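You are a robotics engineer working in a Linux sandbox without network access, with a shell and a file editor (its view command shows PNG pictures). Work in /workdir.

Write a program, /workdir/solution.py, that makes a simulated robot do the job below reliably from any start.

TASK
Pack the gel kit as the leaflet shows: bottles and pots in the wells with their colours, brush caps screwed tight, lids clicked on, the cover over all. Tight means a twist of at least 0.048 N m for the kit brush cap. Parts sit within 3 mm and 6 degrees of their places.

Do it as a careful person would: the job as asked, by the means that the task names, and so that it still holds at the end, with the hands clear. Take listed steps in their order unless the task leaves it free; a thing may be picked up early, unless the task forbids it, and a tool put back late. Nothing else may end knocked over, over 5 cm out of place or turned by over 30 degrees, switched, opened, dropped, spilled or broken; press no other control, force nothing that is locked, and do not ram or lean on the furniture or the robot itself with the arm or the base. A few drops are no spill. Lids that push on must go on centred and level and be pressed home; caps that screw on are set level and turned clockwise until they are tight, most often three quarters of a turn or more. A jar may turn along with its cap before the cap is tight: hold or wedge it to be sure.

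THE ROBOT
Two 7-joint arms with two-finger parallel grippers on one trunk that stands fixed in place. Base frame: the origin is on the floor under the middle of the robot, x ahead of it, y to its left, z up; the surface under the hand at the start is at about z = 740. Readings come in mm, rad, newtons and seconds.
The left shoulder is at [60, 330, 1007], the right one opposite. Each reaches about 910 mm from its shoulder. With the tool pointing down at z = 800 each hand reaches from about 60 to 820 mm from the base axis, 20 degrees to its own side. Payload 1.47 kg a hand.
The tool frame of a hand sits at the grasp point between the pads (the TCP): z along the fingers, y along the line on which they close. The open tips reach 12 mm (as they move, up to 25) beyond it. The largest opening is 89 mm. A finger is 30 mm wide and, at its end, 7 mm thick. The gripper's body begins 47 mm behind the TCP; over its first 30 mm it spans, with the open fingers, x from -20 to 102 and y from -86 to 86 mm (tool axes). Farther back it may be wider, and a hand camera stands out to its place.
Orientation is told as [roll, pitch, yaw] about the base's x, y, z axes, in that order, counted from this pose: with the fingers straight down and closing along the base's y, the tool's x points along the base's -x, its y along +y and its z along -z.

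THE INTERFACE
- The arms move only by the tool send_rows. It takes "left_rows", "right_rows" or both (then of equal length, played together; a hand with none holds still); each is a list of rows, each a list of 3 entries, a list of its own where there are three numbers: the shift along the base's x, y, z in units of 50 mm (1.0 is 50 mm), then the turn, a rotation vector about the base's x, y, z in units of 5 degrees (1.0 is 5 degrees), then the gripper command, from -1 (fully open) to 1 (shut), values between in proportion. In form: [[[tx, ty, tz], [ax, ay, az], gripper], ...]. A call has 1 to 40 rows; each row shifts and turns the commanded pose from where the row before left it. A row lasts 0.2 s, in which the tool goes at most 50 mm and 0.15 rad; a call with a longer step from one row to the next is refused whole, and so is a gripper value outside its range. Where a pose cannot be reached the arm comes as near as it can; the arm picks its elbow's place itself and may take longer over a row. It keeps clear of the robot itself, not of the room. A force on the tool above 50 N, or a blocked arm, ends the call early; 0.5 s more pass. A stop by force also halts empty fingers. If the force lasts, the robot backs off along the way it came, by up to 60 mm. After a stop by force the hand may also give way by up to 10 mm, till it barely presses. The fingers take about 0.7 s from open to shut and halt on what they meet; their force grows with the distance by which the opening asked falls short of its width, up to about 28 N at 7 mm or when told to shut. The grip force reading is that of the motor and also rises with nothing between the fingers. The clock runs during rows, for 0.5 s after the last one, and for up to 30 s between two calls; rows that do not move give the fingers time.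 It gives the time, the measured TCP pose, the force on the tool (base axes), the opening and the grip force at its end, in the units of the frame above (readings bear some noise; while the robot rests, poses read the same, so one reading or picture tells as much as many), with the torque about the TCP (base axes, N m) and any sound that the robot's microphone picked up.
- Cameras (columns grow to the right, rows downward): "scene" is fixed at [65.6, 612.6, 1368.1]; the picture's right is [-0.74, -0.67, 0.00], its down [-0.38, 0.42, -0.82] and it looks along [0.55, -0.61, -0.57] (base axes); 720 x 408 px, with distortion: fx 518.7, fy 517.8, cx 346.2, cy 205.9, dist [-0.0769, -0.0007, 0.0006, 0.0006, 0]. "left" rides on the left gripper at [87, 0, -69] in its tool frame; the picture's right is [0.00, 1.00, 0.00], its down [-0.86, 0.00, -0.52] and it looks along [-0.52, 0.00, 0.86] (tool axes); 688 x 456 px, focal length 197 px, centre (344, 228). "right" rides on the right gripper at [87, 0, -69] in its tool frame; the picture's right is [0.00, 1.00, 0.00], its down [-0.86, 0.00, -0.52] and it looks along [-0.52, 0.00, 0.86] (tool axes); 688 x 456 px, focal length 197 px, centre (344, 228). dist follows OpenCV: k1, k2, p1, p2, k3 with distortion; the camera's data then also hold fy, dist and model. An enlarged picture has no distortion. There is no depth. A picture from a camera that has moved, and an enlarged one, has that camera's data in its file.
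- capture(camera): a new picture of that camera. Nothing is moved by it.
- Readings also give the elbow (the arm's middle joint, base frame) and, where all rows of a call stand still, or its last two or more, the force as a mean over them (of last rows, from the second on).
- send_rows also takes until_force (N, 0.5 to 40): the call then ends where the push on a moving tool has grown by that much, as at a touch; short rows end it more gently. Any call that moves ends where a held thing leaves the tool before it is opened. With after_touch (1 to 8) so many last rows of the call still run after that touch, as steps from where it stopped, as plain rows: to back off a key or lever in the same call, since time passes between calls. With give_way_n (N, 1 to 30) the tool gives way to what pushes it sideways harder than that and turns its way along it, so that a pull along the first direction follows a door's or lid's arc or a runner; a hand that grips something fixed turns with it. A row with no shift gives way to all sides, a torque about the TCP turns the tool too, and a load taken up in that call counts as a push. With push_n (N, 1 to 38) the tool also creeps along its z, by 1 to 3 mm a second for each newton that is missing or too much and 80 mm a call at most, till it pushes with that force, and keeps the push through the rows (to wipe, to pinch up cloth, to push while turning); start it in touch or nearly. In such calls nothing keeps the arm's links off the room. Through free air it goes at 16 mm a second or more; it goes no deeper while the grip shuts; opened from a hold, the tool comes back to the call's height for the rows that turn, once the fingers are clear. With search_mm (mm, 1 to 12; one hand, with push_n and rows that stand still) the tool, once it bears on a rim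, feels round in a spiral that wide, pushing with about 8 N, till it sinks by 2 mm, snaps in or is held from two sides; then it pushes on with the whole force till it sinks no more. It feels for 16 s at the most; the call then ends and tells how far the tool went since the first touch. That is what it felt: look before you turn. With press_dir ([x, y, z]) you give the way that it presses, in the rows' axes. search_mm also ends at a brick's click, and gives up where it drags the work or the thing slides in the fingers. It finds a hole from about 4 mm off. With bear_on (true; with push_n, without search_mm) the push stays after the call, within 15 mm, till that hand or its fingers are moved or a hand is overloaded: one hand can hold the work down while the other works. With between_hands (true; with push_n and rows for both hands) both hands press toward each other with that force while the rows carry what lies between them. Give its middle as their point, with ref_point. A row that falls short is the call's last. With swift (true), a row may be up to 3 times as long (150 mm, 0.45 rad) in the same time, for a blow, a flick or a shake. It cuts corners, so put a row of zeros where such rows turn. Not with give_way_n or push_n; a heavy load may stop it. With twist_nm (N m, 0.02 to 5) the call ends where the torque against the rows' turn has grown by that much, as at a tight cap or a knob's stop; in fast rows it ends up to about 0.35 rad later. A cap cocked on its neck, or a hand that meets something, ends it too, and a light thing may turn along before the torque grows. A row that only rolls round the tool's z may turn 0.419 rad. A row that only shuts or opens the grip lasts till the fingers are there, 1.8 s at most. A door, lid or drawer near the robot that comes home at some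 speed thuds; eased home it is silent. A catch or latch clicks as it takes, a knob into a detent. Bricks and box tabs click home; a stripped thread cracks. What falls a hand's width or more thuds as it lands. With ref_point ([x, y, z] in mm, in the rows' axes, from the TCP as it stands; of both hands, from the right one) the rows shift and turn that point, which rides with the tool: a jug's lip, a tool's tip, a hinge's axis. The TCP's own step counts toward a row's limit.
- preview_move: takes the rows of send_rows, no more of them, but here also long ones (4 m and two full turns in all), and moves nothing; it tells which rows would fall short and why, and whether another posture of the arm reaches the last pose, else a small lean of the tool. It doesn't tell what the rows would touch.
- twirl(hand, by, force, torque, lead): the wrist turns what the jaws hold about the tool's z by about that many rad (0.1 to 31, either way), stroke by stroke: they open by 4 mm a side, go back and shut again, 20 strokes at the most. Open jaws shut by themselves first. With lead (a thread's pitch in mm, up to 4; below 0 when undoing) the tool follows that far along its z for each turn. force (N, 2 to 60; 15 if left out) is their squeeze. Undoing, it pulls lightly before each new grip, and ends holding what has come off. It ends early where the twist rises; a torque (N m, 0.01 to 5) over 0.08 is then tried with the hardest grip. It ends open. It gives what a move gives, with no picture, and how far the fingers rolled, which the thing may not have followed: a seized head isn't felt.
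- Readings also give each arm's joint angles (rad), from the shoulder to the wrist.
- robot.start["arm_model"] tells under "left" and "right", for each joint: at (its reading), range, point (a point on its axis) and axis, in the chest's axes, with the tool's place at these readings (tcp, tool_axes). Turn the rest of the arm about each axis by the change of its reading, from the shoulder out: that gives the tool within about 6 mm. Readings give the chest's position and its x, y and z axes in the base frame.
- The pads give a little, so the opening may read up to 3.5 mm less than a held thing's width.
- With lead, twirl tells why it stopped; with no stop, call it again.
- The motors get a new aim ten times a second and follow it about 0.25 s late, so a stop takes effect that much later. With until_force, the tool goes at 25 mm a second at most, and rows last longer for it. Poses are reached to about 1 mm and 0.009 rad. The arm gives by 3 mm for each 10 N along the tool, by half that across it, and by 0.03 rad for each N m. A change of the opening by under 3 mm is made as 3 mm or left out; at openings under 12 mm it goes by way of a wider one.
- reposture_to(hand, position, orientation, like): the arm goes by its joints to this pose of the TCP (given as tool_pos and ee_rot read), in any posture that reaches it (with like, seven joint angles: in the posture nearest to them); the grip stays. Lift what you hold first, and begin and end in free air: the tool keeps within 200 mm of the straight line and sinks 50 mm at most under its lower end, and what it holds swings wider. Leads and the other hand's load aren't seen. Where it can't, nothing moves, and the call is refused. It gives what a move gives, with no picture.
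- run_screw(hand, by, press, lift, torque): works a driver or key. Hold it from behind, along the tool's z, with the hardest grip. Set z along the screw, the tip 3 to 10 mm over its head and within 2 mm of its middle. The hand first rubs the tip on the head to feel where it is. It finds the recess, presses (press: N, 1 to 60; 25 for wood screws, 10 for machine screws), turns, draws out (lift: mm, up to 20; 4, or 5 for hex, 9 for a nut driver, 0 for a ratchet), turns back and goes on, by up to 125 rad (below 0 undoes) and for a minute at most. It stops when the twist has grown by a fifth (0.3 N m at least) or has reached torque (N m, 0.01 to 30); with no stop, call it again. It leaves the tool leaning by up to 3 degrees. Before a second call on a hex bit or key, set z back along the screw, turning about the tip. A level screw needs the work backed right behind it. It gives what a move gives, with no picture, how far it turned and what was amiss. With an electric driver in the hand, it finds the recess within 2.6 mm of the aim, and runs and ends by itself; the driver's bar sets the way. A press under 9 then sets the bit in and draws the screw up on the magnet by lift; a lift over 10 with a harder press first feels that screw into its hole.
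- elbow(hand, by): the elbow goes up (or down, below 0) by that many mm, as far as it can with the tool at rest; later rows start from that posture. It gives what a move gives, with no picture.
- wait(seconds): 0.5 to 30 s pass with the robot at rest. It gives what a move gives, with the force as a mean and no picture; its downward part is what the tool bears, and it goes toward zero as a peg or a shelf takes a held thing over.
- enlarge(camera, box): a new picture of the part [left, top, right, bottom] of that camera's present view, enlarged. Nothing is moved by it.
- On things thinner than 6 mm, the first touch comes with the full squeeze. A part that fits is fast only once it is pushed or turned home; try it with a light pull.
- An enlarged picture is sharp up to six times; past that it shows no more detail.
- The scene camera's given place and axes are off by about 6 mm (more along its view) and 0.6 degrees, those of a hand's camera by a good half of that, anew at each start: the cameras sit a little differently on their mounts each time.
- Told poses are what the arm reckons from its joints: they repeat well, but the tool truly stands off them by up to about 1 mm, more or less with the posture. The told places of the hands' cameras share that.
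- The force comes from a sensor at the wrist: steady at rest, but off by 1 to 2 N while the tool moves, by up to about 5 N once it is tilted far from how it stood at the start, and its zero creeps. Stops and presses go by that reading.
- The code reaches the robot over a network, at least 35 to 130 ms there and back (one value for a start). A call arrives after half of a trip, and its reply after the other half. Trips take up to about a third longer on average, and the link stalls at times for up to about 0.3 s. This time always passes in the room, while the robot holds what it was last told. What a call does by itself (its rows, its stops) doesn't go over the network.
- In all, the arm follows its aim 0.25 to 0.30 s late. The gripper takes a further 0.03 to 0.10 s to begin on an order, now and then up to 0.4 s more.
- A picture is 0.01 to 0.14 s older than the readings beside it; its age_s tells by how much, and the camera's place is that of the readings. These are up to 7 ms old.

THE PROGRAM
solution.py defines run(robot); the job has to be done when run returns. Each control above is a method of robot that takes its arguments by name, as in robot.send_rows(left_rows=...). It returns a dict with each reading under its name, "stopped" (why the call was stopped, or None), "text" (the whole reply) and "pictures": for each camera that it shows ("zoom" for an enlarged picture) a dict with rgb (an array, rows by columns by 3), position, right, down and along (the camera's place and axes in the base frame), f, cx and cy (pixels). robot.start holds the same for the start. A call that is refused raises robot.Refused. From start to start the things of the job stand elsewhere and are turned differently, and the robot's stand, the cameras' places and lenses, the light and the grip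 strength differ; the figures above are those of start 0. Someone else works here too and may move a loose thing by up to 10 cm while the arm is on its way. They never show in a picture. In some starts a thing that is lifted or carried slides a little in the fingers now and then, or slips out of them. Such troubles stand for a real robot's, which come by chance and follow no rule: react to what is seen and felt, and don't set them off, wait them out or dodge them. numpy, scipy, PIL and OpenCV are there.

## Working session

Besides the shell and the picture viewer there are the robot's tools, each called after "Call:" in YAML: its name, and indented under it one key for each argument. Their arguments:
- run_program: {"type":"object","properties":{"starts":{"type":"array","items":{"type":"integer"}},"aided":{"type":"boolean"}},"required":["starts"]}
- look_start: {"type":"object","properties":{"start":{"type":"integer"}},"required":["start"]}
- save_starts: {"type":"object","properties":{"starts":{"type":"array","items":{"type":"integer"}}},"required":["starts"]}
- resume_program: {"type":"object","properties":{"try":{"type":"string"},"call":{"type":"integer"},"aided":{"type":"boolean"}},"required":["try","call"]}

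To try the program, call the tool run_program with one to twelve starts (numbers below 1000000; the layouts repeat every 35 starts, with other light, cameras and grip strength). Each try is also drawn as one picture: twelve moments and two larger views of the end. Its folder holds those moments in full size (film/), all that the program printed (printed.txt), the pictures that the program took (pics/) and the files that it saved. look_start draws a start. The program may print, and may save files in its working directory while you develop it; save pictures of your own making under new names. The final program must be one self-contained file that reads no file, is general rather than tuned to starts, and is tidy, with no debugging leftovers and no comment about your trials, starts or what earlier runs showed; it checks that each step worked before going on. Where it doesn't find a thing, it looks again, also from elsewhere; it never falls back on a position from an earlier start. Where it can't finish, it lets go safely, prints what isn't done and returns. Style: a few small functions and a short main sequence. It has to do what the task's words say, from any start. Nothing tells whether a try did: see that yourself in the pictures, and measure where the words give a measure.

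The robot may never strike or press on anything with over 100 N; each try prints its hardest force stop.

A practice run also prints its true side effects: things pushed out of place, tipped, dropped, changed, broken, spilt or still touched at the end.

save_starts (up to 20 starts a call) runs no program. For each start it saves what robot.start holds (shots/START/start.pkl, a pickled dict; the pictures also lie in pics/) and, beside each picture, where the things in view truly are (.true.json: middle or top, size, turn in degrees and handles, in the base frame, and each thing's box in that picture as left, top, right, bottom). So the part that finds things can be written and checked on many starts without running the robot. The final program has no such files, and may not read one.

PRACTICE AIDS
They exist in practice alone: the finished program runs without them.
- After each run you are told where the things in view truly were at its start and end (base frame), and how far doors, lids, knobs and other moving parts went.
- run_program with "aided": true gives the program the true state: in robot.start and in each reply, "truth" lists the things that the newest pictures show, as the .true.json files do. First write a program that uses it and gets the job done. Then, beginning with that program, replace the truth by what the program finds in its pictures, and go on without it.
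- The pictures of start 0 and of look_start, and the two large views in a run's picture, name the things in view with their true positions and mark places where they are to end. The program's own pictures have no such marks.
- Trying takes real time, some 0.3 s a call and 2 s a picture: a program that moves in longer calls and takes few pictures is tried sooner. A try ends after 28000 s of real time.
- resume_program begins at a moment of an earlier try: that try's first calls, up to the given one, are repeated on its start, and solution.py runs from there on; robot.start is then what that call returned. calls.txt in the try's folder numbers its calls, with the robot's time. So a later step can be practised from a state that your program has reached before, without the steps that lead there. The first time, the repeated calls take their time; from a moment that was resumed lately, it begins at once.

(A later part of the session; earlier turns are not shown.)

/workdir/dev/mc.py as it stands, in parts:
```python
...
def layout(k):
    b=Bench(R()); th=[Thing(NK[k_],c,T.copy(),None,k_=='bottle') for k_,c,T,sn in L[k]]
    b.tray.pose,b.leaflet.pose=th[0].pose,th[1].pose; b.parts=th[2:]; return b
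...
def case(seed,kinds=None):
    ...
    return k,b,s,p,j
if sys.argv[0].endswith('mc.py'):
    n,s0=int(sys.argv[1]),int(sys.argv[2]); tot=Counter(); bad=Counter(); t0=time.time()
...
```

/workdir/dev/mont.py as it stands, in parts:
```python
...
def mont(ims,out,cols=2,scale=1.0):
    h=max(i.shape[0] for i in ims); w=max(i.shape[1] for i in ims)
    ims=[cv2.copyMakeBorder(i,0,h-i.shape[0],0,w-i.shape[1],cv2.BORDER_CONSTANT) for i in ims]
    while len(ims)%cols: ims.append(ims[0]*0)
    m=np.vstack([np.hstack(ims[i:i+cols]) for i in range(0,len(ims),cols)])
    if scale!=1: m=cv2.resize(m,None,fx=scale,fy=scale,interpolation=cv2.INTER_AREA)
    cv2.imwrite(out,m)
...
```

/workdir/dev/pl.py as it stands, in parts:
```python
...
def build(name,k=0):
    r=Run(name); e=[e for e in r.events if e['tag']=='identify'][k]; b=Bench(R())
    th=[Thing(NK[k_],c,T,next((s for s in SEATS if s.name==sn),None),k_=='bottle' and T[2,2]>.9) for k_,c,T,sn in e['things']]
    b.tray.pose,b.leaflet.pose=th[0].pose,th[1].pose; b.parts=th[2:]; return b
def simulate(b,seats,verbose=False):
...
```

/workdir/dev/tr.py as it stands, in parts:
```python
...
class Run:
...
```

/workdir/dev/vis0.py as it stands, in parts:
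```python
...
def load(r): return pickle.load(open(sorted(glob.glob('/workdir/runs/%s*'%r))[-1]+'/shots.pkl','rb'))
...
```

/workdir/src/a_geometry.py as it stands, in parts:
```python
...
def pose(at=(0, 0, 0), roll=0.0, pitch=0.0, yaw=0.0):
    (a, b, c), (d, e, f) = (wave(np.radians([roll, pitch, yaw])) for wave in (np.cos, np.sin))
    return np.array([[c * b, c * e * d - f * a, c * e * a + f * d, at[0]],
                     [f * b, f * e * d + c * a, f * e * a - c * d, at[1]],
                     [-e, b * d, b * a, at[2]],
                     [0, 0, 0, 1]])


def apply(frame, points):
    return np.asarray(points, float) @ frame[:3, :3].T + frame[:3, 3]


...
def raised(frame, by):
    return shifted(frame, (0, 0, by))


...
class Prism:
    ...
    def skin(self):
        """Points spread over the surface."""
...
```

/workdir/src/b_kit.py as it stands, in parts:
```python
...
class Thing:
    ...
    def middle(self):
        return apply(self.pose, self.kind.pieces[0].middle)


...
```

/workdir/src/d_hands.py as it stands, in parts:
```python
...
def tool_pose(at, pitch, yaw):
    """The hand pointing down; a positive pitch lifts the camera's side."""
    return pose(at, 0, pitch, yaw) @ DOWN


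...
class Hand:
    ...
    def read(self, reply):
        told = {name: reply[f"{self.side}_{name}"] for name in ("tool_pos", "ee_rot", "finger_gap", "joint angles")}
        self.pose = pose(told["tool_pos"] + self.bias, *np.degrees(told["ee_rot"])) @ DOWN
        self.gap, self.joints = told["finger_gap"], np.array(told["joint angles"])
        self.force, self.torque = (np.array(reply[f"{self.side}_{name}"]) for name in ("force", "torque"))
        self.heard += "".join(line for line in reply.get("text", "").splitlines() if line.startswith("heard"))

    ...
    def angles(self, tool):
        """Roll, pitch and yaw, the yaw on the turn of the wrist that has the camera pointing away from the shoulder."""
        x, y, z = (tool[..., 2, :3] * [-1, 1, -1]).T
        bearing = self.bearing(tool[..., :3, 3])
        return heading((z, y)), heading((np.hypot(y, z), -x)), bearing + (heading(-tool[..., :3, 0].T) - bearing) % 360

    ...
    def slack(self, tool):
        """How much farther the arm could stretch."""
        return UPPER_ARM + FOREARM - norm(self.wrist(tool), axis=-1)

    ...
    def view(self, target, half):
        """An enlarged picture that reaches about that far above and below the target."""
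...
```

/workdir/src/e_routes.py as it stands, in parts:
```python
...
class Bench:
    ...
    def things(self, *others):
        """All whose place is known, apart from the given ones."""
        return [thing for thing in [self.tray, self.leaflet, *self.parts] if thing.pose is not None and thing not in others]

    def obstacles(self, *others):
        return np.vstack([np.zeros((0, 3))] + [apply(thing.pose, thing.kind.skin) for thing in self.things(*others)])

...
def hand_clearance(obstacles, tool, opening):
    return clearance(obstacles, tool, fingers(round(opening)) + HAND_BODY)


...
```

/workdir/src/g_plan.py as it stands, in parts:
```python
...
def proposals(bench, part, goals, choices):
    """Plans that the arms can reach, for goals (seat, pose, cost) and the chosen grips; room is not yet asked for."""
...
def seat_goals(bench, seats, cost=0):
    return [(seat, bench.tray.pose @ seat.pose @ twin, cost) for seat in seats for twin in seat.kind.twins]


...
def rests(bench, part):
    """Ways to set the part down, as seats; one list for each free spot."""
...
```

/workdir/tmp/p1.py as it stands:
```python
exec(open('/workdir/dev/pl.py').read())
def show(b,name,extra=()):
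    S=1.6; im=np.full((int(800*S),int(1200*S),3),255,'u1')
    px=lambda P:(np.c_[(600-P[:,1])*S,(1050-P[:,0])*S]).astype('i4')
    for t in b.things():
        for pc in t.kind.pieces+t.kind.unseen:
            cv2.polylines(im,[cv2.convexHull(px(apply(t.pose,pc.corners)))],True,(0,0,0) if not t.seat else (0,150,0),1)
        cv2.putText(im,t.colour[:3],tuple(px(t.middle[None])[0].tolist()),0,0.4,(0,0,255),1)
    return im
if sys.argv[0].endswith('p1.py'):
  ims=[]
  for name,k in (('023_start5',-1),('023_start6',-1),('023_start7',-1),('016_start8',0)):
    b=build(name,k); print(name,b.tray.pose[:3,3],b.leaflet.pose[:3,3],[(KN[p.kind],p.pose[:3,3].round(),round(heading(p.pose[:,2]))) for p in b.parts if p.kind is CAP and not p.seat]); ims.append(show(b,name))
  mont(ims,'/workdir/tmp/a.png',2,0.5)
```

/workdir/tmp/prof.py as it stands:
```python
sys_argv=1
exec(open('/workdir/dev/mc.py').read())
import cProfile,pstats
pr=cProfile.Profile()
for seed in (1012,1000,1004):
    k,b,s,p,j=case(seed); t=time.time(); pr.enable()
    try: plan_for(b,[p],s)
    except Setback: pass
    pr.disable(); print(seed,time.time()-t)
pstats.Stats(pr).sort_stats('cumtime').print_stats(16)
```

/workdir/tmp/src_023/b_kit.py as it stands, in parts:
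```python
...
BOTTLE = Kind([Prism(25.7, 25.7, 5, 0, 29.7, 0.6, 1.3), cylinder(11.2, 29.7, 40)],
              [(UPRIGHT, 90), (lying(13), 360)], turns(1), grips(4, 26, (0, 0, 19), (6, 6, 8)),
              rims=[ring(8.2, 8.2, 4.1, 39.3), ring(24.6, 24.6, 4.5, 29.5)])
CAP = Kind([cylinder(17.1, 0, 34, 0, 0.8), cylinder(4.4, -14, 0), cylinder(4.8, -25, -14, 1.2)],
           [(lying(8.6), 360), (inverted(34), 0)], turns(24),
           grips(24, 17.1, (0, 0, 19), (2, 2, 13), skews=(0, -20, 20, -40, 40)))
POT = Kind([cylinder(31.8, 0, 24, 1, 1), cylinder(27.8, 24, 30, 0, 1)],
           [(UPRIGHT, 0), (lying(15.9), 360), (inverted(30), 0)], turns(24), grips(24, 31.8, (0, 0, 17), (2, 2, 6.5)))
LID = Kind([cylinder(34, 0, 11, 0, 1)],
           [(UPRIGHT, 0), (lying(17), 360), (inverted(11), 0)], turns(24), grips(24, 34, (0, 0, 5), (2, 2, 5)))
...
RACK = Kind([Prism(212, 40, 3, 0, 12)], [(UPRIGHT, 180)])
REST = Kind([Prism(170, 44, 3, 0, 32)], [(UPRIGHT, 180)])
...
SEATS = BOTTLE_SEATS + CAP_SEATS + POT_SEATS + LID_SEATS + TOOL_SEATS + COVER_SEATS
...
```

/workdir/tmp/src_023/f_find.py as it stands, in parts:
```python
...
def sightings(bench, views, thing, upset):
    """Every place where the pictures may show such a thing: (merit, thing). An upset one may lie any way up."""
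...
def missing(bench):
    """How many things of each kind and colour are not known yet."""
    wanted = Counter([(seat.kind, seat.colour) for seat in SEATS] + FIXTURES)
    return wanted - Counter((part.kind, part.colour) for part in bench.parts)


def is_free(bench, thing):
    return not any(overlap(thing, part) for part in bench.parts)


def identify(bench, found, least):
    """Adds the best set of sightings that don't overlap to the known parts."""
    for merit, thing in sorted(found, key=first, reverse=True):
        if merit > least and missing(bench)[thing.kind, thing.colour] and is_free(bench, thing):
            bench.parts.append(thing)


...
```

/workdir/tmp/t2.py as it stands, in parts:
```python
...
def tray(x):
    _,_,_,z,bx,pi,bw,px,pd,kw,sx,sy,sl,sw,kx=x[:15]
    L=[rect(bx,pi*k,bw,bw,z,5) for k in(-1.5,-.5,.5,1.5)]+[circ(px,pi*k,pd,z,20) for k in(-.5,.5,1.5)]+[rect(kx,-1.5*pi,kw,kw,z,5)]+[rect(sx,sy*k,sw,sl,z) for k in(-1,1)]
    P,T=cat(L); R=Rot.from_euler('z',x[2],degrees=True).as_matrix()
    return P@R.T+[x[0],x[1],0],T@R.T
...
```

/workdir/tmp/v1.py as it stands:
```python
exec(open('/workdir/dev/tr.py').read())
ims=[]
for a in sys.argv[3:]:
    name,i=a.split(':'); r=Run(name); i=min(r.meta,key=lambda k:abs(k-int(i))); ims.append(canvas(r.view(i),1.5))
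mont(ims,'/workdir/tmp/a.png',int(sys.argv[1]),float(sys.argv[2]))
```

```bash
cd /workdir; python tmp/prof.py | cut -c1-140 | grep -v "^$" | head -24; cat > tmp/p2.py <<'E'
exec(open('/workdir/dev/mc.py').read())
src=open('/workdir/tmp/p1.py').read(); exec(src[src.index('def show'):src.index('if sys.argv')])
ims=[]
for seed in map(int,sys.argv[1:]):
    k,b,s,p,j=case(seed,os.environ.get('K','').split()); im=show(b,''); c=(int((600-p.middle[1])*1.6),int((1050-p.middle[0])*1.6)); cv2.circle(im,c,6,(255,0,0),-1)
    im=cv2.copyMakeBorder(im,300,300,300,300,cv2.BORDER_CONSTANT,value=(255,255,255))[c[1]+50:c[1]+550,c[0]+50:c[0]+550].copy(); cv2.putText(im,str(seed),(5,25),0,0.8,(0,0,0),2); ims.append(im)
mont(ims,'/workdir/tmp/a.png',4,0.7)
E
(timeout 3000 python dev/mc.py 120 2000 > tmp/mc0.txt 2>&1 &)
```

```text
1012 18.65998339653015
1000 14.487516641616821
1004 6.210571050643921
         10133509 function calls (10003429 primitive calls) in 39.295 seconds
   Ordered by: cumulative time
   List reduced from 194 to 16 due to restriction <16>
   ncalls  tottime  percall  cumtime  percall filename:lineno(function)
        3    0.002    0.001   39.356   13.119 /workdir/src/g_plan.py:175(plan_for)
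      221    0.273    0.001   38.149    0.173 /workdir/src/g_plan.py:80(best_plan)
        3    0.006    0.002   33.557   11.186 /workdir/src/g_plan.py:138(detours)
33742/406    0.115    0.000   19.825    0.049 {built-in method builtins.sorted}
    31477    0.065    0.000   18.920    0.001 /workdir/src/g_plan.py:84(crowding)
     4580    0.054    0.000   18.729    0.004 /workdir/src/e_routes.py:43(hand_clearance)
     4580    0.900    0.000   18.611    0.004 /workdir/src/e_routes.py:36(clearance)
   145093    1.160    0.000   18.563    0.000 /workdir/src/g_plan.py:50(proposals)
88453/33493    0.057    0.000   16.041    0.000 {built-in method builtins.min}
    59540    0.142    0.000   15.996    0.000 /workdir/src/e_routes.py:39(<genexpr>)
    77184   12.953    0.000   15.813    0.000 /workdir/src/a_geometry.py:111(distance)
      159    0.005    0.000   11.541    0.073 /workdir/src/g_plan.py:132(direct_plan)
62678/20894    0.084    0.000    7.359    0.000 {built-in method builtins.sum}
    62676    0.090    0.000    7.297    0.000 /workdir/src/g_plan.py:69(<genexpr>)
    41784    1.608    0.000    6.657    0.000 /workdir/src/d_hands.py:83(strain)
    11112    2.850    0.000    4.799    0.000 /workdir/src/g_plan.py:32(pad_cover)
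```

```bash
cd /workdir; cat > dev/sv.py <<'E'
# offline first survey: sv.py RUN...
exec(open('/workdir/dev/pl.py').read())
TN={'bottle':'kit bottle','cap':'brush cap','pot':'glitter pot','lid':'pot lid','block':'buffing','board':'emery','cover':'cover'}
def centre(t): return apply(t.pose,(t.kind.skin.min(0)+t.kind.skin.max(0))/2)
def true_err(t,truth):
    c=[x for x in truth if TN.get(KN[t.kind],'?') in x['name'] and (t.kind not in(BOTTLE,POT) or t.colour in x['name'])]
    return min([norm(centre(t)-x['centre']) for x in c],default=99)
if sys.argv[0].endswith('sv.py'):
  for name in sys.argv[1:]:
    r=Run(name); e=[e for e in r.events if e['tag']=='identify'][0]; b=build(name); b.parts=[]; t0=time.time()
    views=[r.view(i) for i in e['views']]; truth=[t for i in e['views'] for t in r.meta[i]['truth'] or []]
    found=[f for sort in missing(b) for f in sightings(b,views,Thing(*sort),False)]
    identify(b,found,0.05); M={t:m for m,t in found}; out=[]
    for sort in Counter((p.kind,p.colour) for p in b.parts):
        ps=[p for p in b.parts if (p.kind,p.colour)==sort]; false=max([m for m,t in found if (t.kind,t.colour)==sort and is_free(b,t)],default=0)
        out.append('%s%s %s/%.0f'%(sort[1][:3] if sort[0] in(BOTTLE,POT) else '',KN[sort[0]][:3],','.join('%.0f%s'%(100*M[p],'' if true_err(p,truth)<5 or p.kind in(LID,RACK,REST) else '!') for p in ps),100*false))
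    print(name,'%.0fs'%(time.time()-t0),*sorted(out,key=lambda s:s.split()[0][-3:]),'MISSING' if missing(b) else '',sep=' | ',flush=True)
E
timeout 570 python dev/sv.py 022_start3 023_start4 023_start5 023_start6 023_start7 016_start2 016_start9 016_start10 016_start8
```

```text
022_start3 | 20s | blo 30/7 | boa 20,14/0 | pinbot 45/0 | purbot 44/0 | redbot 26/0 | teabot 26/0 | cap 35,28,25,19/4 | cov 70/6 | lid 35,31,31/9 | golpot 31/3 | blupot 30/0 | silpot 18/2 | rac 28/13 | res 30/10 | 
023_start4 | 19s | blo 40/11 | boa 23,23/14 | purbot 55/0 | teabot 51/0 | redbot 44/0 | pinbot 33/0 | cap 32,27,21,21/4 | cov 72/3 | lid 52,45,42/9 | golpot 46/1 | blupot 36/0 | silpot 26/5 | rac 25/12 | res 34/10 | 
023_start5 | 18s | blo 65/11 | boa 24,22/0 | redbot 40/0 | teabot 27/0 | purbot 22/0 | pinbot 20/0 | cap 50,41,41,27/7 | cov 25/3 | lid 74,73,47/9 | silpot 40/11 | blupot 35/0 | golpot 31/1 | rac 27/11 | res 65/9 | 
023_start6 | 17s | blo 44/12 | boa 40,36/0 | purbot 45/0 | pinbot 42/0 | redbot 41/0 | teabot 36/0 | cap 56,53,51,47/8 | cov 49/0 | lid 83,81,78/12 | blupot 50/2 | golpot 40/2 | silpot 38/8 | rac 43/15 | res 64/9 | 
023_start7 | 16s | blo 71/15 | boa 34,32/0 | purbot 55/0 | pinbot 53/0 | redbot 51/0 | teabot 46/0 | cap 50,48,47,47/6 | cov 80/0 | lid 83,77,64/10 | golpot 40/1 | blupot 39/0 | silpot 30/7 | rac 53/14 | res 66/7 | Traceback (most recent call last):
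  File "/workdir/dev/sv.py", line 10, in <module>
    r=Run(name); e=[e for e in r.events if e['tag']=='identify'][0]; b=build(name); b.parts=[]; t0=time.time()
  File "<string>", line 7, in __init__
FileNotFoundError: [Errno 2] No such file or directory: '/workdir/runs/016_start2/trace.pkl'
```

```bash
cd /workdir; grep -H "^inspect" runs/02*/log.txt | sed -e 's|runs/||; s|/log.txt:inspect||; s| from .*: | |; s|truth ||; s|kit ||; s|glitter ||; s|mini emery ||' | cut -c1-150 | awk '{k=$1 $4 $5 $7 $8; if(!(k in s)){s[k]=1; print}}' | grep -v "wood\|board" | head -80; cat tmp/mc0.txt
```

```text
022_start3 [108, 111] white cap 0.22 (843.3 -150.3 748.6) y174.7 t90.0 | brush cap err (0.8 1.0 -0.3) yaw -95.0 tilt 90
022_start3 [114, 119] white cap 0.05 (594.8 -2.7 748.6) y168.7 t90.0 | silver pot err (11.4 -3.9 -6.3) yaw 88.0 tilt 0
022_start3 [123, 127] silver pot 0.29 (579.0 0.5 740.0) y-0.2 t0.0 | silver pot err (0.0 -1.5 0.0) yaw 88.0 tilt 0
023_start4 [154, 158] pink bottle 0.18 (526.4 97.6 740.0) y53.5 t0.0 | pink bottle err (0.4 -0.4 -0.0) yaw -126.0 tilt 0
023_start4 [162, 166] pink bottle 0.05 (670.1 39.5 779.6) y-88.0 t90.0 | no near
023_start4 [222, 226] pink bottle 0.16 (527.0 98.6 740.0) y53.8 t0.0 | pink bottle err (1.0 0.6 -0.0) yaw -126.0 tilt 0
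023_start4 [326, 330] purple bottle 0.20 (506.8 91.8 753.0) y28.6 t90.0 | purple bottle err (-1.7 -0.7 0.0) yaw -152.0 tilt 90
023_start4 [451, 455] purple bottle 0.22 (499.9 71.0 740.0) y22.2 t0.0 | purple bottle err (0.9 -0.0 -0.0) yaw -67.0 tilt 0
023_start4 [575, 579] purple bottle 0.19 (512.9 12.3 753.0) y99.9 t90.0 | purple bottle err (0.5 0.0 0.0) yaw 5.0 tilt 90
023_start4 [583, 586] purple bottle 0.03 (682.7 -38.0 766.6) y-0.7 t0.0 | no near
023_start4 [634, 638] purple bottle 0.18 (510.0 11.4 753.0) y94.4 t90.0 | purple bottle err (-0.5 -0.7 0.0) yaw 5.0 tilt 90
023_start4 [899, 902] white cap 0.03 (277.1 538.4 748.6) y156.2 t90.0 | no near
023_start4 [906, 909] white cap 0.02 (819.8 -130.2 774.0) y178.8 t180.0 | no near
023_start4 [912, 915] white cap 0.00 (347.2 -424.3 748.6) y-13.6 t90.0 | no near
023_start4 [956, 959] white cap 0.19 (835.7 -150.0 748.6) y133.3 t90.0 | brush cap err (-1.5 2.3 -0.3) yaw -135.0 tilt 90
023_start4 [963, 966] white cap 0.02 (346.3 507.0 748.6) y-1.7 t90.0 | no near
023_start4 [970, 973] white cap 0.01 (933.5 -262.2 748.6) y-100.8 t90.0 | no near
023_start4 [1099, 1102] white cap 0.22 (840.6 -145.8 748.6) y157.3 t90.0 | brush cap err (-0.6 0.9 -0.3) yaw -114.0 tilt 90
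023_start4 [1107, 1110] white cap 0.03 (307.3 508.3 748.6) y-3.1 t90.0 | no near
023_start4 [1114, 1117] white cap 0.01 (935.0 -262.9 748.6) y-97.2 t90.0 | no near
023_start4 [1239, 1242] gold pot 0.14 (465.0 -156.6 770.0) y-180.0 t180.0 | gold pot err (2.0 -0.6 -0.0) yaw -50.0 tilt 0
023_start4 [1245, 1249] gold pot 0.05 (623.7 84.0 766.6) y-0.8 t0.0 | no near
023_start4 [1289, 1292] gold pot 0.27 (463.3 -154.8 740.0) y-3.4 t0.0 | gold pot err (0.3 1.2 -0.0) yaw -50.0 tilt 0
023_start4 [1295, 1299] gold pot 0.05 (623.3 84.4 766.6) y1.3 t0.0 | no near
023_start4 [1374, 1377] silver pot 0.21 (794.0 -109.1 740.0) y1.9 t0.0 | silver pot err (-1.0 0.9 -0.0) yaw 162.0 tilt 0
023_start4 [1380, 1384] silver pot 0.05 (623.4 35.8 766.6) y-1.1 t0.0 | no near
023_start4 [1388, 1392] silver pot 0.00 (273.2 16.0 740.0) y-0.1 t0.0 | no near
023_start4 [1446, 1450] silver pot 0.08 (620.7 26.7 766.6) y1.3 t0.0 | silver pot err (-6.3 2.7 6.6) yaw -109.0 tilt 66
023_start4 [1454, 1458] silver pot 0.00 (262.2 -146.5 740.0) y0.0 t0.0 | no near
023_start4 [1462, 1466] silver pot 0.00 (239.6 104.3 755.9) y-177.0 t90.0 | no near
023_start4 [1506, 1510] silver pot 0.08 (622.2 25.3 766.6) y-0.6 t0.0 | silver pot err (-4.8 1.3 6.6) yaw -109.0 tilt 66
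023_start4 [1514, 1518] silver pot 0.00 (304.9 -26.7 755.9) y140.2 t90.0 | no near
023_start4 [1574, 1578] silver pot 0.08 (620.9 26.6 766.6) y2.4 t0.0 | silver pot err (-6.1 2.6 6.6) yaw -109.0 tilt 66
023_start4 [1582, 1586] silver pot 0.00 (292.3 -11.1 770.0) y179.7 t180.0 | no near
023_start4 [1627, 1631] silver pot 0.10 (620.5 26.8 766.6) y2.1 t0.0 | silver pot err (-6.5 2.8 6.6) yaw -109.0 tilt 66
023_start4 [1635, 1639] silver pot 0.00 (234.8 -90.9 755.9) y176.7 t90.0 | no near
023_start4 [1643, 1648] silver pot 0.00 (224.9 117.0 755.9) y99.4 t90.0 | no near
023_start4 [1688, 1692] silver pot 0.08 (621.2 26.5 766.6) y1.0 t0.0 | silver pot err (-5.8 2.5 6.6) yaw -109.0 tilt 66
023_start4 [1696, 1700] silver pot 0.00 (273.1 14.0 740.0) y0.2 t0.0 | no near
023_start4 [1756, 1760] silver pot 0.07 (626.5 8.7 782.5) y99.5 t90.0 | silver pot err (-3.0 -0.5 7.5) yaw -109.0 tilt 66
023_start4 [1764, 1768] silver pot 0.00 (294.9 -17.3 770.0) y-179.5 t180.0 | no near
023_start4 [1825, 1829] silver pot 0.00 (263.1 -162.7 740.0) y0.2 t0.0 | no near
023_start4 [1833, 1837] silver pot 0.00 (235.6 88.8 755.9) y177.1 t90.0 | no near
023_start4 [1841, 1845] silver pot 0.08 (617.5 14.7 782.5) y46.1 t90.0 | silver pot err (0.8 1.5 7.5) yaw -109.0 tilt 66
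023_start4 [1901, 1905] silver pot 0.06 (622.0 22.5 766.6) y0.6 t0.0 | silver pot err (-5.0 -1.5 6.6) yaw -109.0 tilt 66
023_start4 [1909, 1913] silver pot 0.00 (277.3 -6.5 770.0) y180.0 t180.0 | no near
023_start4 [1969, 1973] silver pot 0.07 (621.5 21.7 766.6) y1.9 t0.0 | silver pot err (-5.5 -2.3 6.6) yaw -109.0 tilt 66
023_start4 [1977, 1981] silver pot 0.00 (291.2 18.6 740.0) y-0.5 t0.0 | no near
023_start4 [2038, 2042] silver pot 0.00 (224.8 124.8 770.0) y-179.6 t180.0 | no near
023_start4 [2046, 2050] silver pot 0.09 (621.3 26.4 766.6) y-1.1 t0.0 | silver pot err (-5.7 2.4 6.6) yaw -109.0 tilt 66
023_start4 [2054, 2058] silver pot 0.00 (231.3 -98.1 770.0) y180.0 t180.0 | no near
023_start4 [2106, 2111] silver pot 0.08 (622.1 26.6 766.6) y-1.6 t0.0 | silver pot err (-4.9 2.6 6.6) yaw -109.0 tilt 66
023_start4 [2115, 2119] silver pot 0.00 (257.6 -13.3 740.0) y0.6 t0.0 | no near
023_start4 [2167, 2171] silver pot 0.06 (621.4 23.4 766.6) y0.9 t0.0 | silver pot err (-5.6 -0.6 6.6) yaw -109.0 tilt 66
023_start4 [2175, 2179] silver pot 0.00 (293.7 -18.2 740.0) y0.8 t0.0 | no near
023_start4 [2236, 2240] silver pot 0.09 (620.5 26.2 766.6) y0.8 t0.0 | silver pot err (-6.5 2.2 6.6) yaw -109.0 tilt 66
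023_start4 [2244, 2248] silver pot 0.00 (274.5 -133.2 740.0) y-0.0 t0.0 | no near
023_start4 [2252, 2256] silver pot 0.00 (251.4 1.7 770.0) y179.7 t180.0 | no near
023_start4 [2305, 2309] silver pot 0.07 (623.2 25.2 766.6) y0.8 t0.0 | silver pot err (-3.8 1.2 6.6) yaw -109.0 tilt 66
023_start4 [2313, 2317] silver pot 0.00 (251.4 23.4 770.0) y-179.7 t180.0 | no near
023_start4 [2321, 2324] silver pot 0.00 (387.0 -407.3 755.9) y-150.4 t90.0 | no near
023_start4 [2371, 2375] silver pot 0.08 (621.0 28.0 766.6) y1.5 t0.0 | silver pot err (-6.0 4.0 6.6) yaw -109.0 tilt 66
023_start4 [2379, 2383] silver pot 0.00 (307.9 18.6 755.9) y-65.8 t90.0 | no near
023_start4 [2438, 2442] silver pot 0.08 (622.2 25.5 766.6) y-1.6 t0.0 | silver pot err (-4.8 1.5 6.6) yaw -109.0 tilt 66
023_start4 [2446, 2450] silver pot 0.00 (272.5 -23.5 755.9) y154.3 t90.0 | no near
023_start4 [2490, 2494] silver pot 0.00 (225.0 91.7 770.0) y-179.8 t180.0 | no near
023_start4 [2498, 2502] silver pot 0.08 (621.5 26.4 766.6) y1.0 t0.0 | silver pot err (-5.5 2.4 6.6) yaw -109.0 tilt 66
023_start4 [2506, 2510] silver pot 0.00 (263.6 -159.8 740.0) y0.4 t0.0 | no near
023_start4 [2550, 2554] silver pot 0.08 (620.9 23.8 796.6) y-179.0 t180.0 | silver pot err (-6.1 -0.2 6.6) yaw -109.0 tilt 66
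023_start4 [2559, 2563] silver pot 0.00 (311.8 -0.3 755.9) y71.8 t90.0 | no near
023_start4 [2612, 2616] silver pot 0.07 (621.6 25.4 766.6) y1.7 t0.0 | silver pot err (-5.4 1.4 6.6) yaw -109.0 tilt 66
023_start4 [2620, 2624] silver pot 0.00 (268.9 20.8 740.0) y-1.7 t0.0 | no near
023_start4 [2681, 2685] silver pot 0.00 (238.4 -103.3 755.9) y177.7 t90.0 | no near
023_start4 [2689, 2693] silver pot 0.07 (621.9 24.6 766.6) y0.7 t0.0 | silver pot err (-5.1 0.6 6.6) yaw -109.0 tilt 66
023_start4 [2697, 2701] silver pot 0.00 (263.3 -112.6 755.9) y-98.7 t90.0 | no near
023_start4 [2757, 2761] silver pot 0.07 (621.0 22.4 796.6) y179.5 t180.0 | silver pot err (-6.0 -1.6 6.6) yaw -109.0 tilt 66
023_start4 [2765, 2769] silver pot 0.00 (295.9 -24.6 770.0) y-179.8 t180.0 | no near
023_start4 [2826, 2830] silver pot 0.07 (622.5 25.7 766.6) y0.1 t0.0 | silver pot err (-4.5 1.7 6.6) yaw -109.0 tilt 66
023_start4 [2834, 2838] silver pot 0.00 (271.4 -18.5 740.0) y0.2 t0.0 | no near
023_start4 [2842, 2846] silver pot 0.00 (295.4 -30.3 770.0) y180.0 t180.0 | no near
```

```bash
cd /workdir; grep -H "^inspect" runs/02*/log.txt | grep "lid\|pot " | grep -v "023_start4.*silver\|0\.0[0-9] (" | sed -e 's|runs/||; s|/log.txt:inspect||; s| from .*: | |; s|truth ||' | cut -c1-150 | head; python tmp/v1.py 4 0.55 023_start4:1239 023_start4:1242 023_start4:1446 023_start4:1450 023_start6:541 023_start6:544 016_start6:751 022_start3:123
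```

```text
022_start3 [123, 127] silver pot 0.29 (579.0 0.5 740.0) y-0.2 t0.0 | silver glitter pot err (0.0 -1.5 0.0) yaw 88.0 tilt 0
023_start4 [1239, 1242] gold pot 0.14 (465.0 -156.6 770.0) y-180.0 t180.0 | gold glitter pot err (2.0 -0.6 -0.0) yaw -50.0 tilt 0
023_start4 [1289, 1292] gold pot 0.27 (463.3 -154.8 740.0) y-3.4 t0.0 | gold glitter pot err (0.3 1.2 -0.0) yaw -50.0 tilt 0
023_start6 [541, 544] black lid 0.59 (572.5 -173.4 751.0) y179.1 t180.0 | no near
```

View /workdir/tmp/a.png

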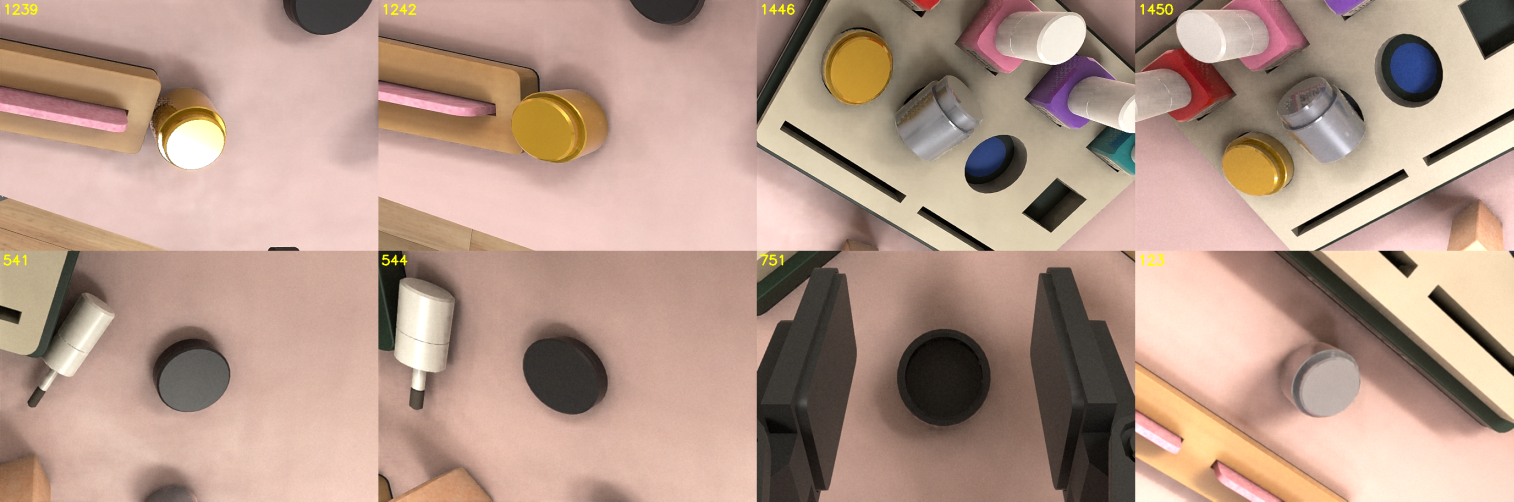

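```bash
cd /workdir; cat tmp/mc0.txt; cat > tmp/p3.py <<'E'
exec(open('/workdir/dev/mc.py').read())
for k in (map(int,sys.argv[1:]) if sys.argv[1:] else sorted(L)):
    b=layout(k); t=time.time(); print(k,b.tray.pose[:2,3].round(),*simulate(b,SEATS),'%.0fs'%(time.time()-t),sep='\n    ',flush=True)
E
timeout 560 python tmp/p3.py 8 5 17
```

```text
8
    [730. -51.]
    teal bottle 9 l p-0 tw7 -> p-0 tw-9 o38 SPOT t0 15s
    arc 80 p20
    cap on the pink bottle 12 r p-0 tw12 -> p0 tw-1 o29 SPOT t90 11s
    arc 80 p20
    cap on the purple bottle 19 r p30 tw-3 -> p30 tw-92 o29 SPOT t90 11s
    arc 80 p15
    FAIL cap on the teal bottle: no part for it is in sight and in reach [array([ 932., -341.])]
    FAIL blue pot: no part for it is in sight and in reach [array([858., -18.])]
    93s
5
    [ 581. -102.]
    cap on the pink bottle 14 r p-0 tw-62 -> p0 tw24 o29 SPOT t90 13s
    cap on the purple bottle 23 r p-0 tw-43 -> p-0 tw24 o73 SPOT t90 12s
    cap on the teal bottle 23 r p30 tw59 -> p30 tw47 o51 SPOT t90 12s
    51s
17
    [ 430. -100.]
    cap on the purple bottle 14 r p-20 tw145 -> p70 tw51 o29  1s
    cap on the teal bottle 14 r p-20 tw145 -> p70 tw-54 o29  1s
    16s
```

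```bash
cd /workdir; cat > tmp/p4.py <<'E'
exec(open('/workdir/dev/mc.py').read())
b=layout(8); p=[p for p in b.parts if p.kind is CAP and p.pose[0,3]>900][0]
print(p.pose)
goals=seat_goals(b,sum(rests(b,p)[:2],[])); ob=b.obstacles(p)
seen=set()
for q in sorted(proposals(b,p,goals,CAP.grips),key=price):
    g=p.pose@q.grasp; k=tuple(np.round(q.hand.angles(g)))
    if k in seen: continue
    seen.add(k); print(round(q.cost,1),q.hand.side,k,g[:3,3],'slack',round(q.hand.slack(raised(g,55))),[(KN[t.kind],round(hand_clearance(apply(t.pose,t.kind.skin),g,q.opening),1)) for t in b.things(p) if hand_clearance(apply(t.pose,t.kind.skin),g,q.opening)<3][:3])
E
python tmp/p4.py | sed 's/np.float64//g'; grep -n "^plan_for white" runs/016_start8/log.txt runs/015_start8/log.txt | cut -c1-200; tail -3 runs/016_start8/printed.txt
```

```text
[[  -0.      0.78   -0.62  931.76]
 [  -0.     -0.62   -0.78 -340.64]
 [  -1.     -0.      0.    748.6 ]
 [   0.      0.      0.      1.  ]]
14.3 right ((-0.0), (55.0), (212.0)) [ 911.56 -360.65  770.13] slack 12 [('rest', (-9.4))]
14.5 right ((-0.0), (60.0), (212.0)) [ 914.54 -358.82  768.42] slack 14 [('rest', (-16.7))]
19.2 right ((-0.0), (50.0), (192.0)) [ 909.42 -357.65  770.66] slack 29 [('rest', (-4.2))]
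19.4 right ((-0.0), (55.0), (192.0)) [ 910.31 -357.47  770.13] slack 33 [('rest', (-9.5))]
19.7 right ((-0.0), (60.0), (192.0)) [ 913.73 -356.78  768.42] slack 32 [('rest', (-16.1))]
runs/016_start8/log.txt:286:plan_for white cap 8.9 right grasp (572.2 -329.7 772.0) (0 -20 114) open 29 hold (-13.9 -0.0 29.9) -> cap on the red bottle 1.3s
runs/016_start8/log.txt:358:plan_for white cap 12.8 right grasp (743.9 -229.6 769.0) (0 -0 200) open 29 hold (-19.0 0.0 20.4) -> spot (533.0 -300.0 748.6) y-0.0 t90.0 19.6s
runs/016_start8/log.txt:383:plan_for white cap 8.2 right grasp (557.2 -300.5 772.0) (0 -20 180) open 29 hold (-13.9 0.0 29.9) -> cap on the pink bottle 0.4s
runs/016_start8/log.txt:453:plan_for white cap 20.6 right grasp (848.7 -139.5 772.3) (0 30 190) open 29 hold (4.5 0.0 29.9) -> spot (550.0 -283.0 748.6) y-90.0 t90.0 18.2s
runs/016_start8/log.txt:477:plan_for white cap 9.4 right grasp (550.4 -307.0 772.0) (-0 -20 90) open 29 hold (-13.9 0.0 29.9) -> cap on the purple bottle 0.3s
runs/016_start8/log.txt:550:plan_for white cap 31.4 right grasp (908.4 -357.9 771.9) (-0 40 192) open 73 hold (8.6 0.0 37.6) -> spot (550.0 -283.0 748.6) y-90.0 t90.0 28.1s
runs/016_start8/log.txt:592:plan_for white cap 9.3 right grasp (547.6 -301.0 772.0) (-0 -20 92) open 29 hold (-13.9 -0.0 29.9) -> cap on the teal bottle 0.5s
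runs/016_start8/log.txt:752:plan_for white cap 19.5 right grasp (717.6 -193.2 771.9) (-0 40 226) open 29 hold (-20.6 -0.0 13.2) -> spot (535.3 -291.5 748.6) y-30.0 t90.0 54.9s
runs/016_start8/log.txt:776:plan_for white cap 8.4 right grasp (554.6 -304.0 772.0) (0 -20 149) open 29 hold (-13.9 0.0 29.9) -> cap on the teal bottle 0.7s
Gave up: too many setbacks
Not done: blue pot, lid on the gold pot, lid on the silver pot, lid on the blue pot, left emery board, right emery board, buffing block, cover
clock 1570 wall 3138 cpu 656 calls 830
```

```bash
cd /workdir; cat >> tmp/p4.py <<'E'
h=b.hands[1]
for pitch in (30,35,40,45,50):
  for yaw in (172,192,212,232):
    g=tool_pose((909,-358,771),pitch,yaw); print(pitch,yaw,round(h.slack(g)),round(h.slack(raised(g,55))),round(hand_clearance(ob,g,73),1),end=' | ')
  print()
print(b.leaflet.pose[:3,3],[t.pose[:3,3] for t in b.parts if t.kind is REST])
E
python tmp/p4.py | tail -6; cat tmp/mc0.txt
```

```text
30 172 -15 -12 8.9 | 30 192 -17 -15 8.9 | 30 212 -33 -31 8.9 | 30 232 -62 -61 8.9 | 
35 172 -2 2 8.6 | 35 192 -5 -1 8.6 | 35 212 -22 -19 8.6 | 35 232 -54 -52 8.6 | 
40 172 8 14 8.5 | 40 192 6 11 8.5 | 40 212 -13 -9 8.5 | 40 232 -48 -45 8.5 | 
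45 172 17 24 1.8 | 45 192 14 21 1.8 | 45 212 -5 1 1.8 | 45 232 -43 -39 3.0 | 
50 172 22 32 -3.8 | 50 192 20 29 -3.8 | 50 212 1 8 -3.4 | 50 232 -39 -34 0.6 | 
[931.84 -88.98 742.  ] [array([ 814.33, -321.99,  740.  ])]
2037 L 11 ('board', 1) rel [-118.   13.    2.] abs [463. 112.] y-160 legs 1 FAIL right emery board: no part for it is in sight and in re
```

```bash
cd /workdir; sed -n 550,566p runs/016_start8/log.txt | cut -c1-190; grep -m1 -A21 "^first_survey\|^survey missing\|^identify" runs/016_start8/log.txt | grep cap | cut -c1-150; python - <<'E'
import json,glob,numpy as np
rows=[]
for k in range(35):
    T={}
    for f in glob.glob(f'/workdir/shots/{k}/pics/*.true.json'):
        d=json.load(open(f))
        for t in (d if isinstance(d,list) else d['things']): T[t['name'],tuple(t['centre'])]=t
    for t in T.values():
        c=np.array(t['centre']); r=min(np.hypot(c[0]-60,c[1]-s) for s in(330,-330))
        if r>800: rows.append((round(r),k,t['name'],c[:2].tolist(),t['yaw']))
for r in sorted(rows,reverse=True): print(r)
E
```

```text
plan_for white cap 31.4 right grasp (908.4 -357.9 771.9) (-0 40 192) open 73 hold (8.6 0.0 37.6) -> spot (550.0 -283.0 748.6) y-90.0 t90.0 28.1s
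pick 
  #383 t733 r 15 (907.4 -357.4 826.6) (0.1 40.1 -168.4) F (0.1 0.6 0.1) T (-0.070 0.000 -0.080) gap 28.8 q (-36 29 -6)
  #384 t735 r 1 (907.3 -357.3 826.4) (0.1 40.1 -168.4) F (0.0 0.9 0.1) T (-0.100 -0.010 -0.110) gap 73.7 q (-36 29 -6)
  #385 view r (907.10 -357.96 826.82) (0.1 40.0 191.7) bend 0.44 slack 13
refind cap 0.23 moved (0.17 1.35 0.00) (-0.0 0.0 -1.1) 0.2s
confirm white cap (931.9 -339.3 748.6) y-129.6 t90.0 | truth kit brush cap err (15.1 18.2 -0.3) yaw -39.0 tilt 90
  #386 t736 r 1 (909.1 -355.7 826.2) (0.2 40.1 -169.4) F (0.2 0.6 0.0) T (-0.060 0.020 -0.080) gap 73.7 q (-36 29 -4)
  #387 t739 r 14 u (909.3 -354.9 771.9) (0.1 40.1 -169.4) F (0.0 0.9 0.1) T (-0.110 -0.030 -0.100) gap 73.7 q (-35 26 -7)
  #388 t740 r 1 (909.6 -355.2 773.0) (0.1 40.2 -169.4) F (0.3 0.7 2.2) T (-0.060 -0.060 -0.060) gap 17.5 q (-35 26 -7)
  #389 t742 r 2 (909.0 -355.1 826.5) (-0.1 40.0 -169.6) F (0.0 1.3 -0.7) T (-0.140 -0.070 -0.140) gap 17.5 q (-34 29 -5)
put 
  #391 t746 r 21 (550.2 -313.3 790.2) (-0.3 39.9 -90.2) F (0.2 0.8 0.6) T (-0.130 -0.010 -0.010) gap 17.5 q (-38 52 -78)
  #392 view r (549.51 -313.60 789.97) (-0.4 39.9 269.8) bend 0.84 slack 212
adjust cap 0.36 moved (-0.13 -0.75 -0.55) (0.0 -0.0 0.0)
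adjust ~cap 0.40 moved (-0.13 -1.21 -0.65) (0.6 -0.0 -0.0)
adjust ~cap 0.29 moved (0.04 -1.24 -1.64) (-0.1 0.0 0.0)
    0.56 white cap (726.0 -236.1 748.6) y20.0 t90.0 | truth kit brush cap err (-0.8 -1.5 -0.3) yaw -70.0 tilt 90
    0.44 white cap (562.8 -308.5 748.6) y-66.0 t90.0 | truth kit brush cap err (-0.3 -1.6 -0.3) yaw -156.0 tilt 90
    0.44 white cap (867.2 -136.2 748.6) y-169.8 t90.0 | truth kit brush cap err (-0.2 -2.1 -0.3) yaw 100.0 tilt 90
    0.25 white cap (931.8 -340.6 748.6) y-128.5 t90.0 | truth kit brush cap err (15.0 16.8 -0.3) yaw -39.0 tilt 90
(857, 8, 'blue glitter pot', [858.0, -18.0], -54.0)
(855, 8, 'kit brush cap', [914.0, -361.0], -39.0)
(851, 6, 'kit brush cap', [904.0, -225.0], 43.0)
(835, 7, 'pot lid', [895.0, -305.0], -101.0)
(834, 23, 'kit brush cap', [828.0, 5.0], -151.0)
(826, 8, 'kit brush cap', [863.0, -135.0], 100.0)
(821, 3, 'kit brush cap', [825.0, -33.0], -54.0)
(820, 9, 'kit brush cap', [831.0, -51.0], -23.0)
(814, 31, 'kit brush cap', [874.0, -346.0], -1.0)
(808, 28, 'blue glitter pot', [856.0, -192.0], -121.0)
(803, 28, 'kit brush cap', [804.0, 27.0], 11.0)
```

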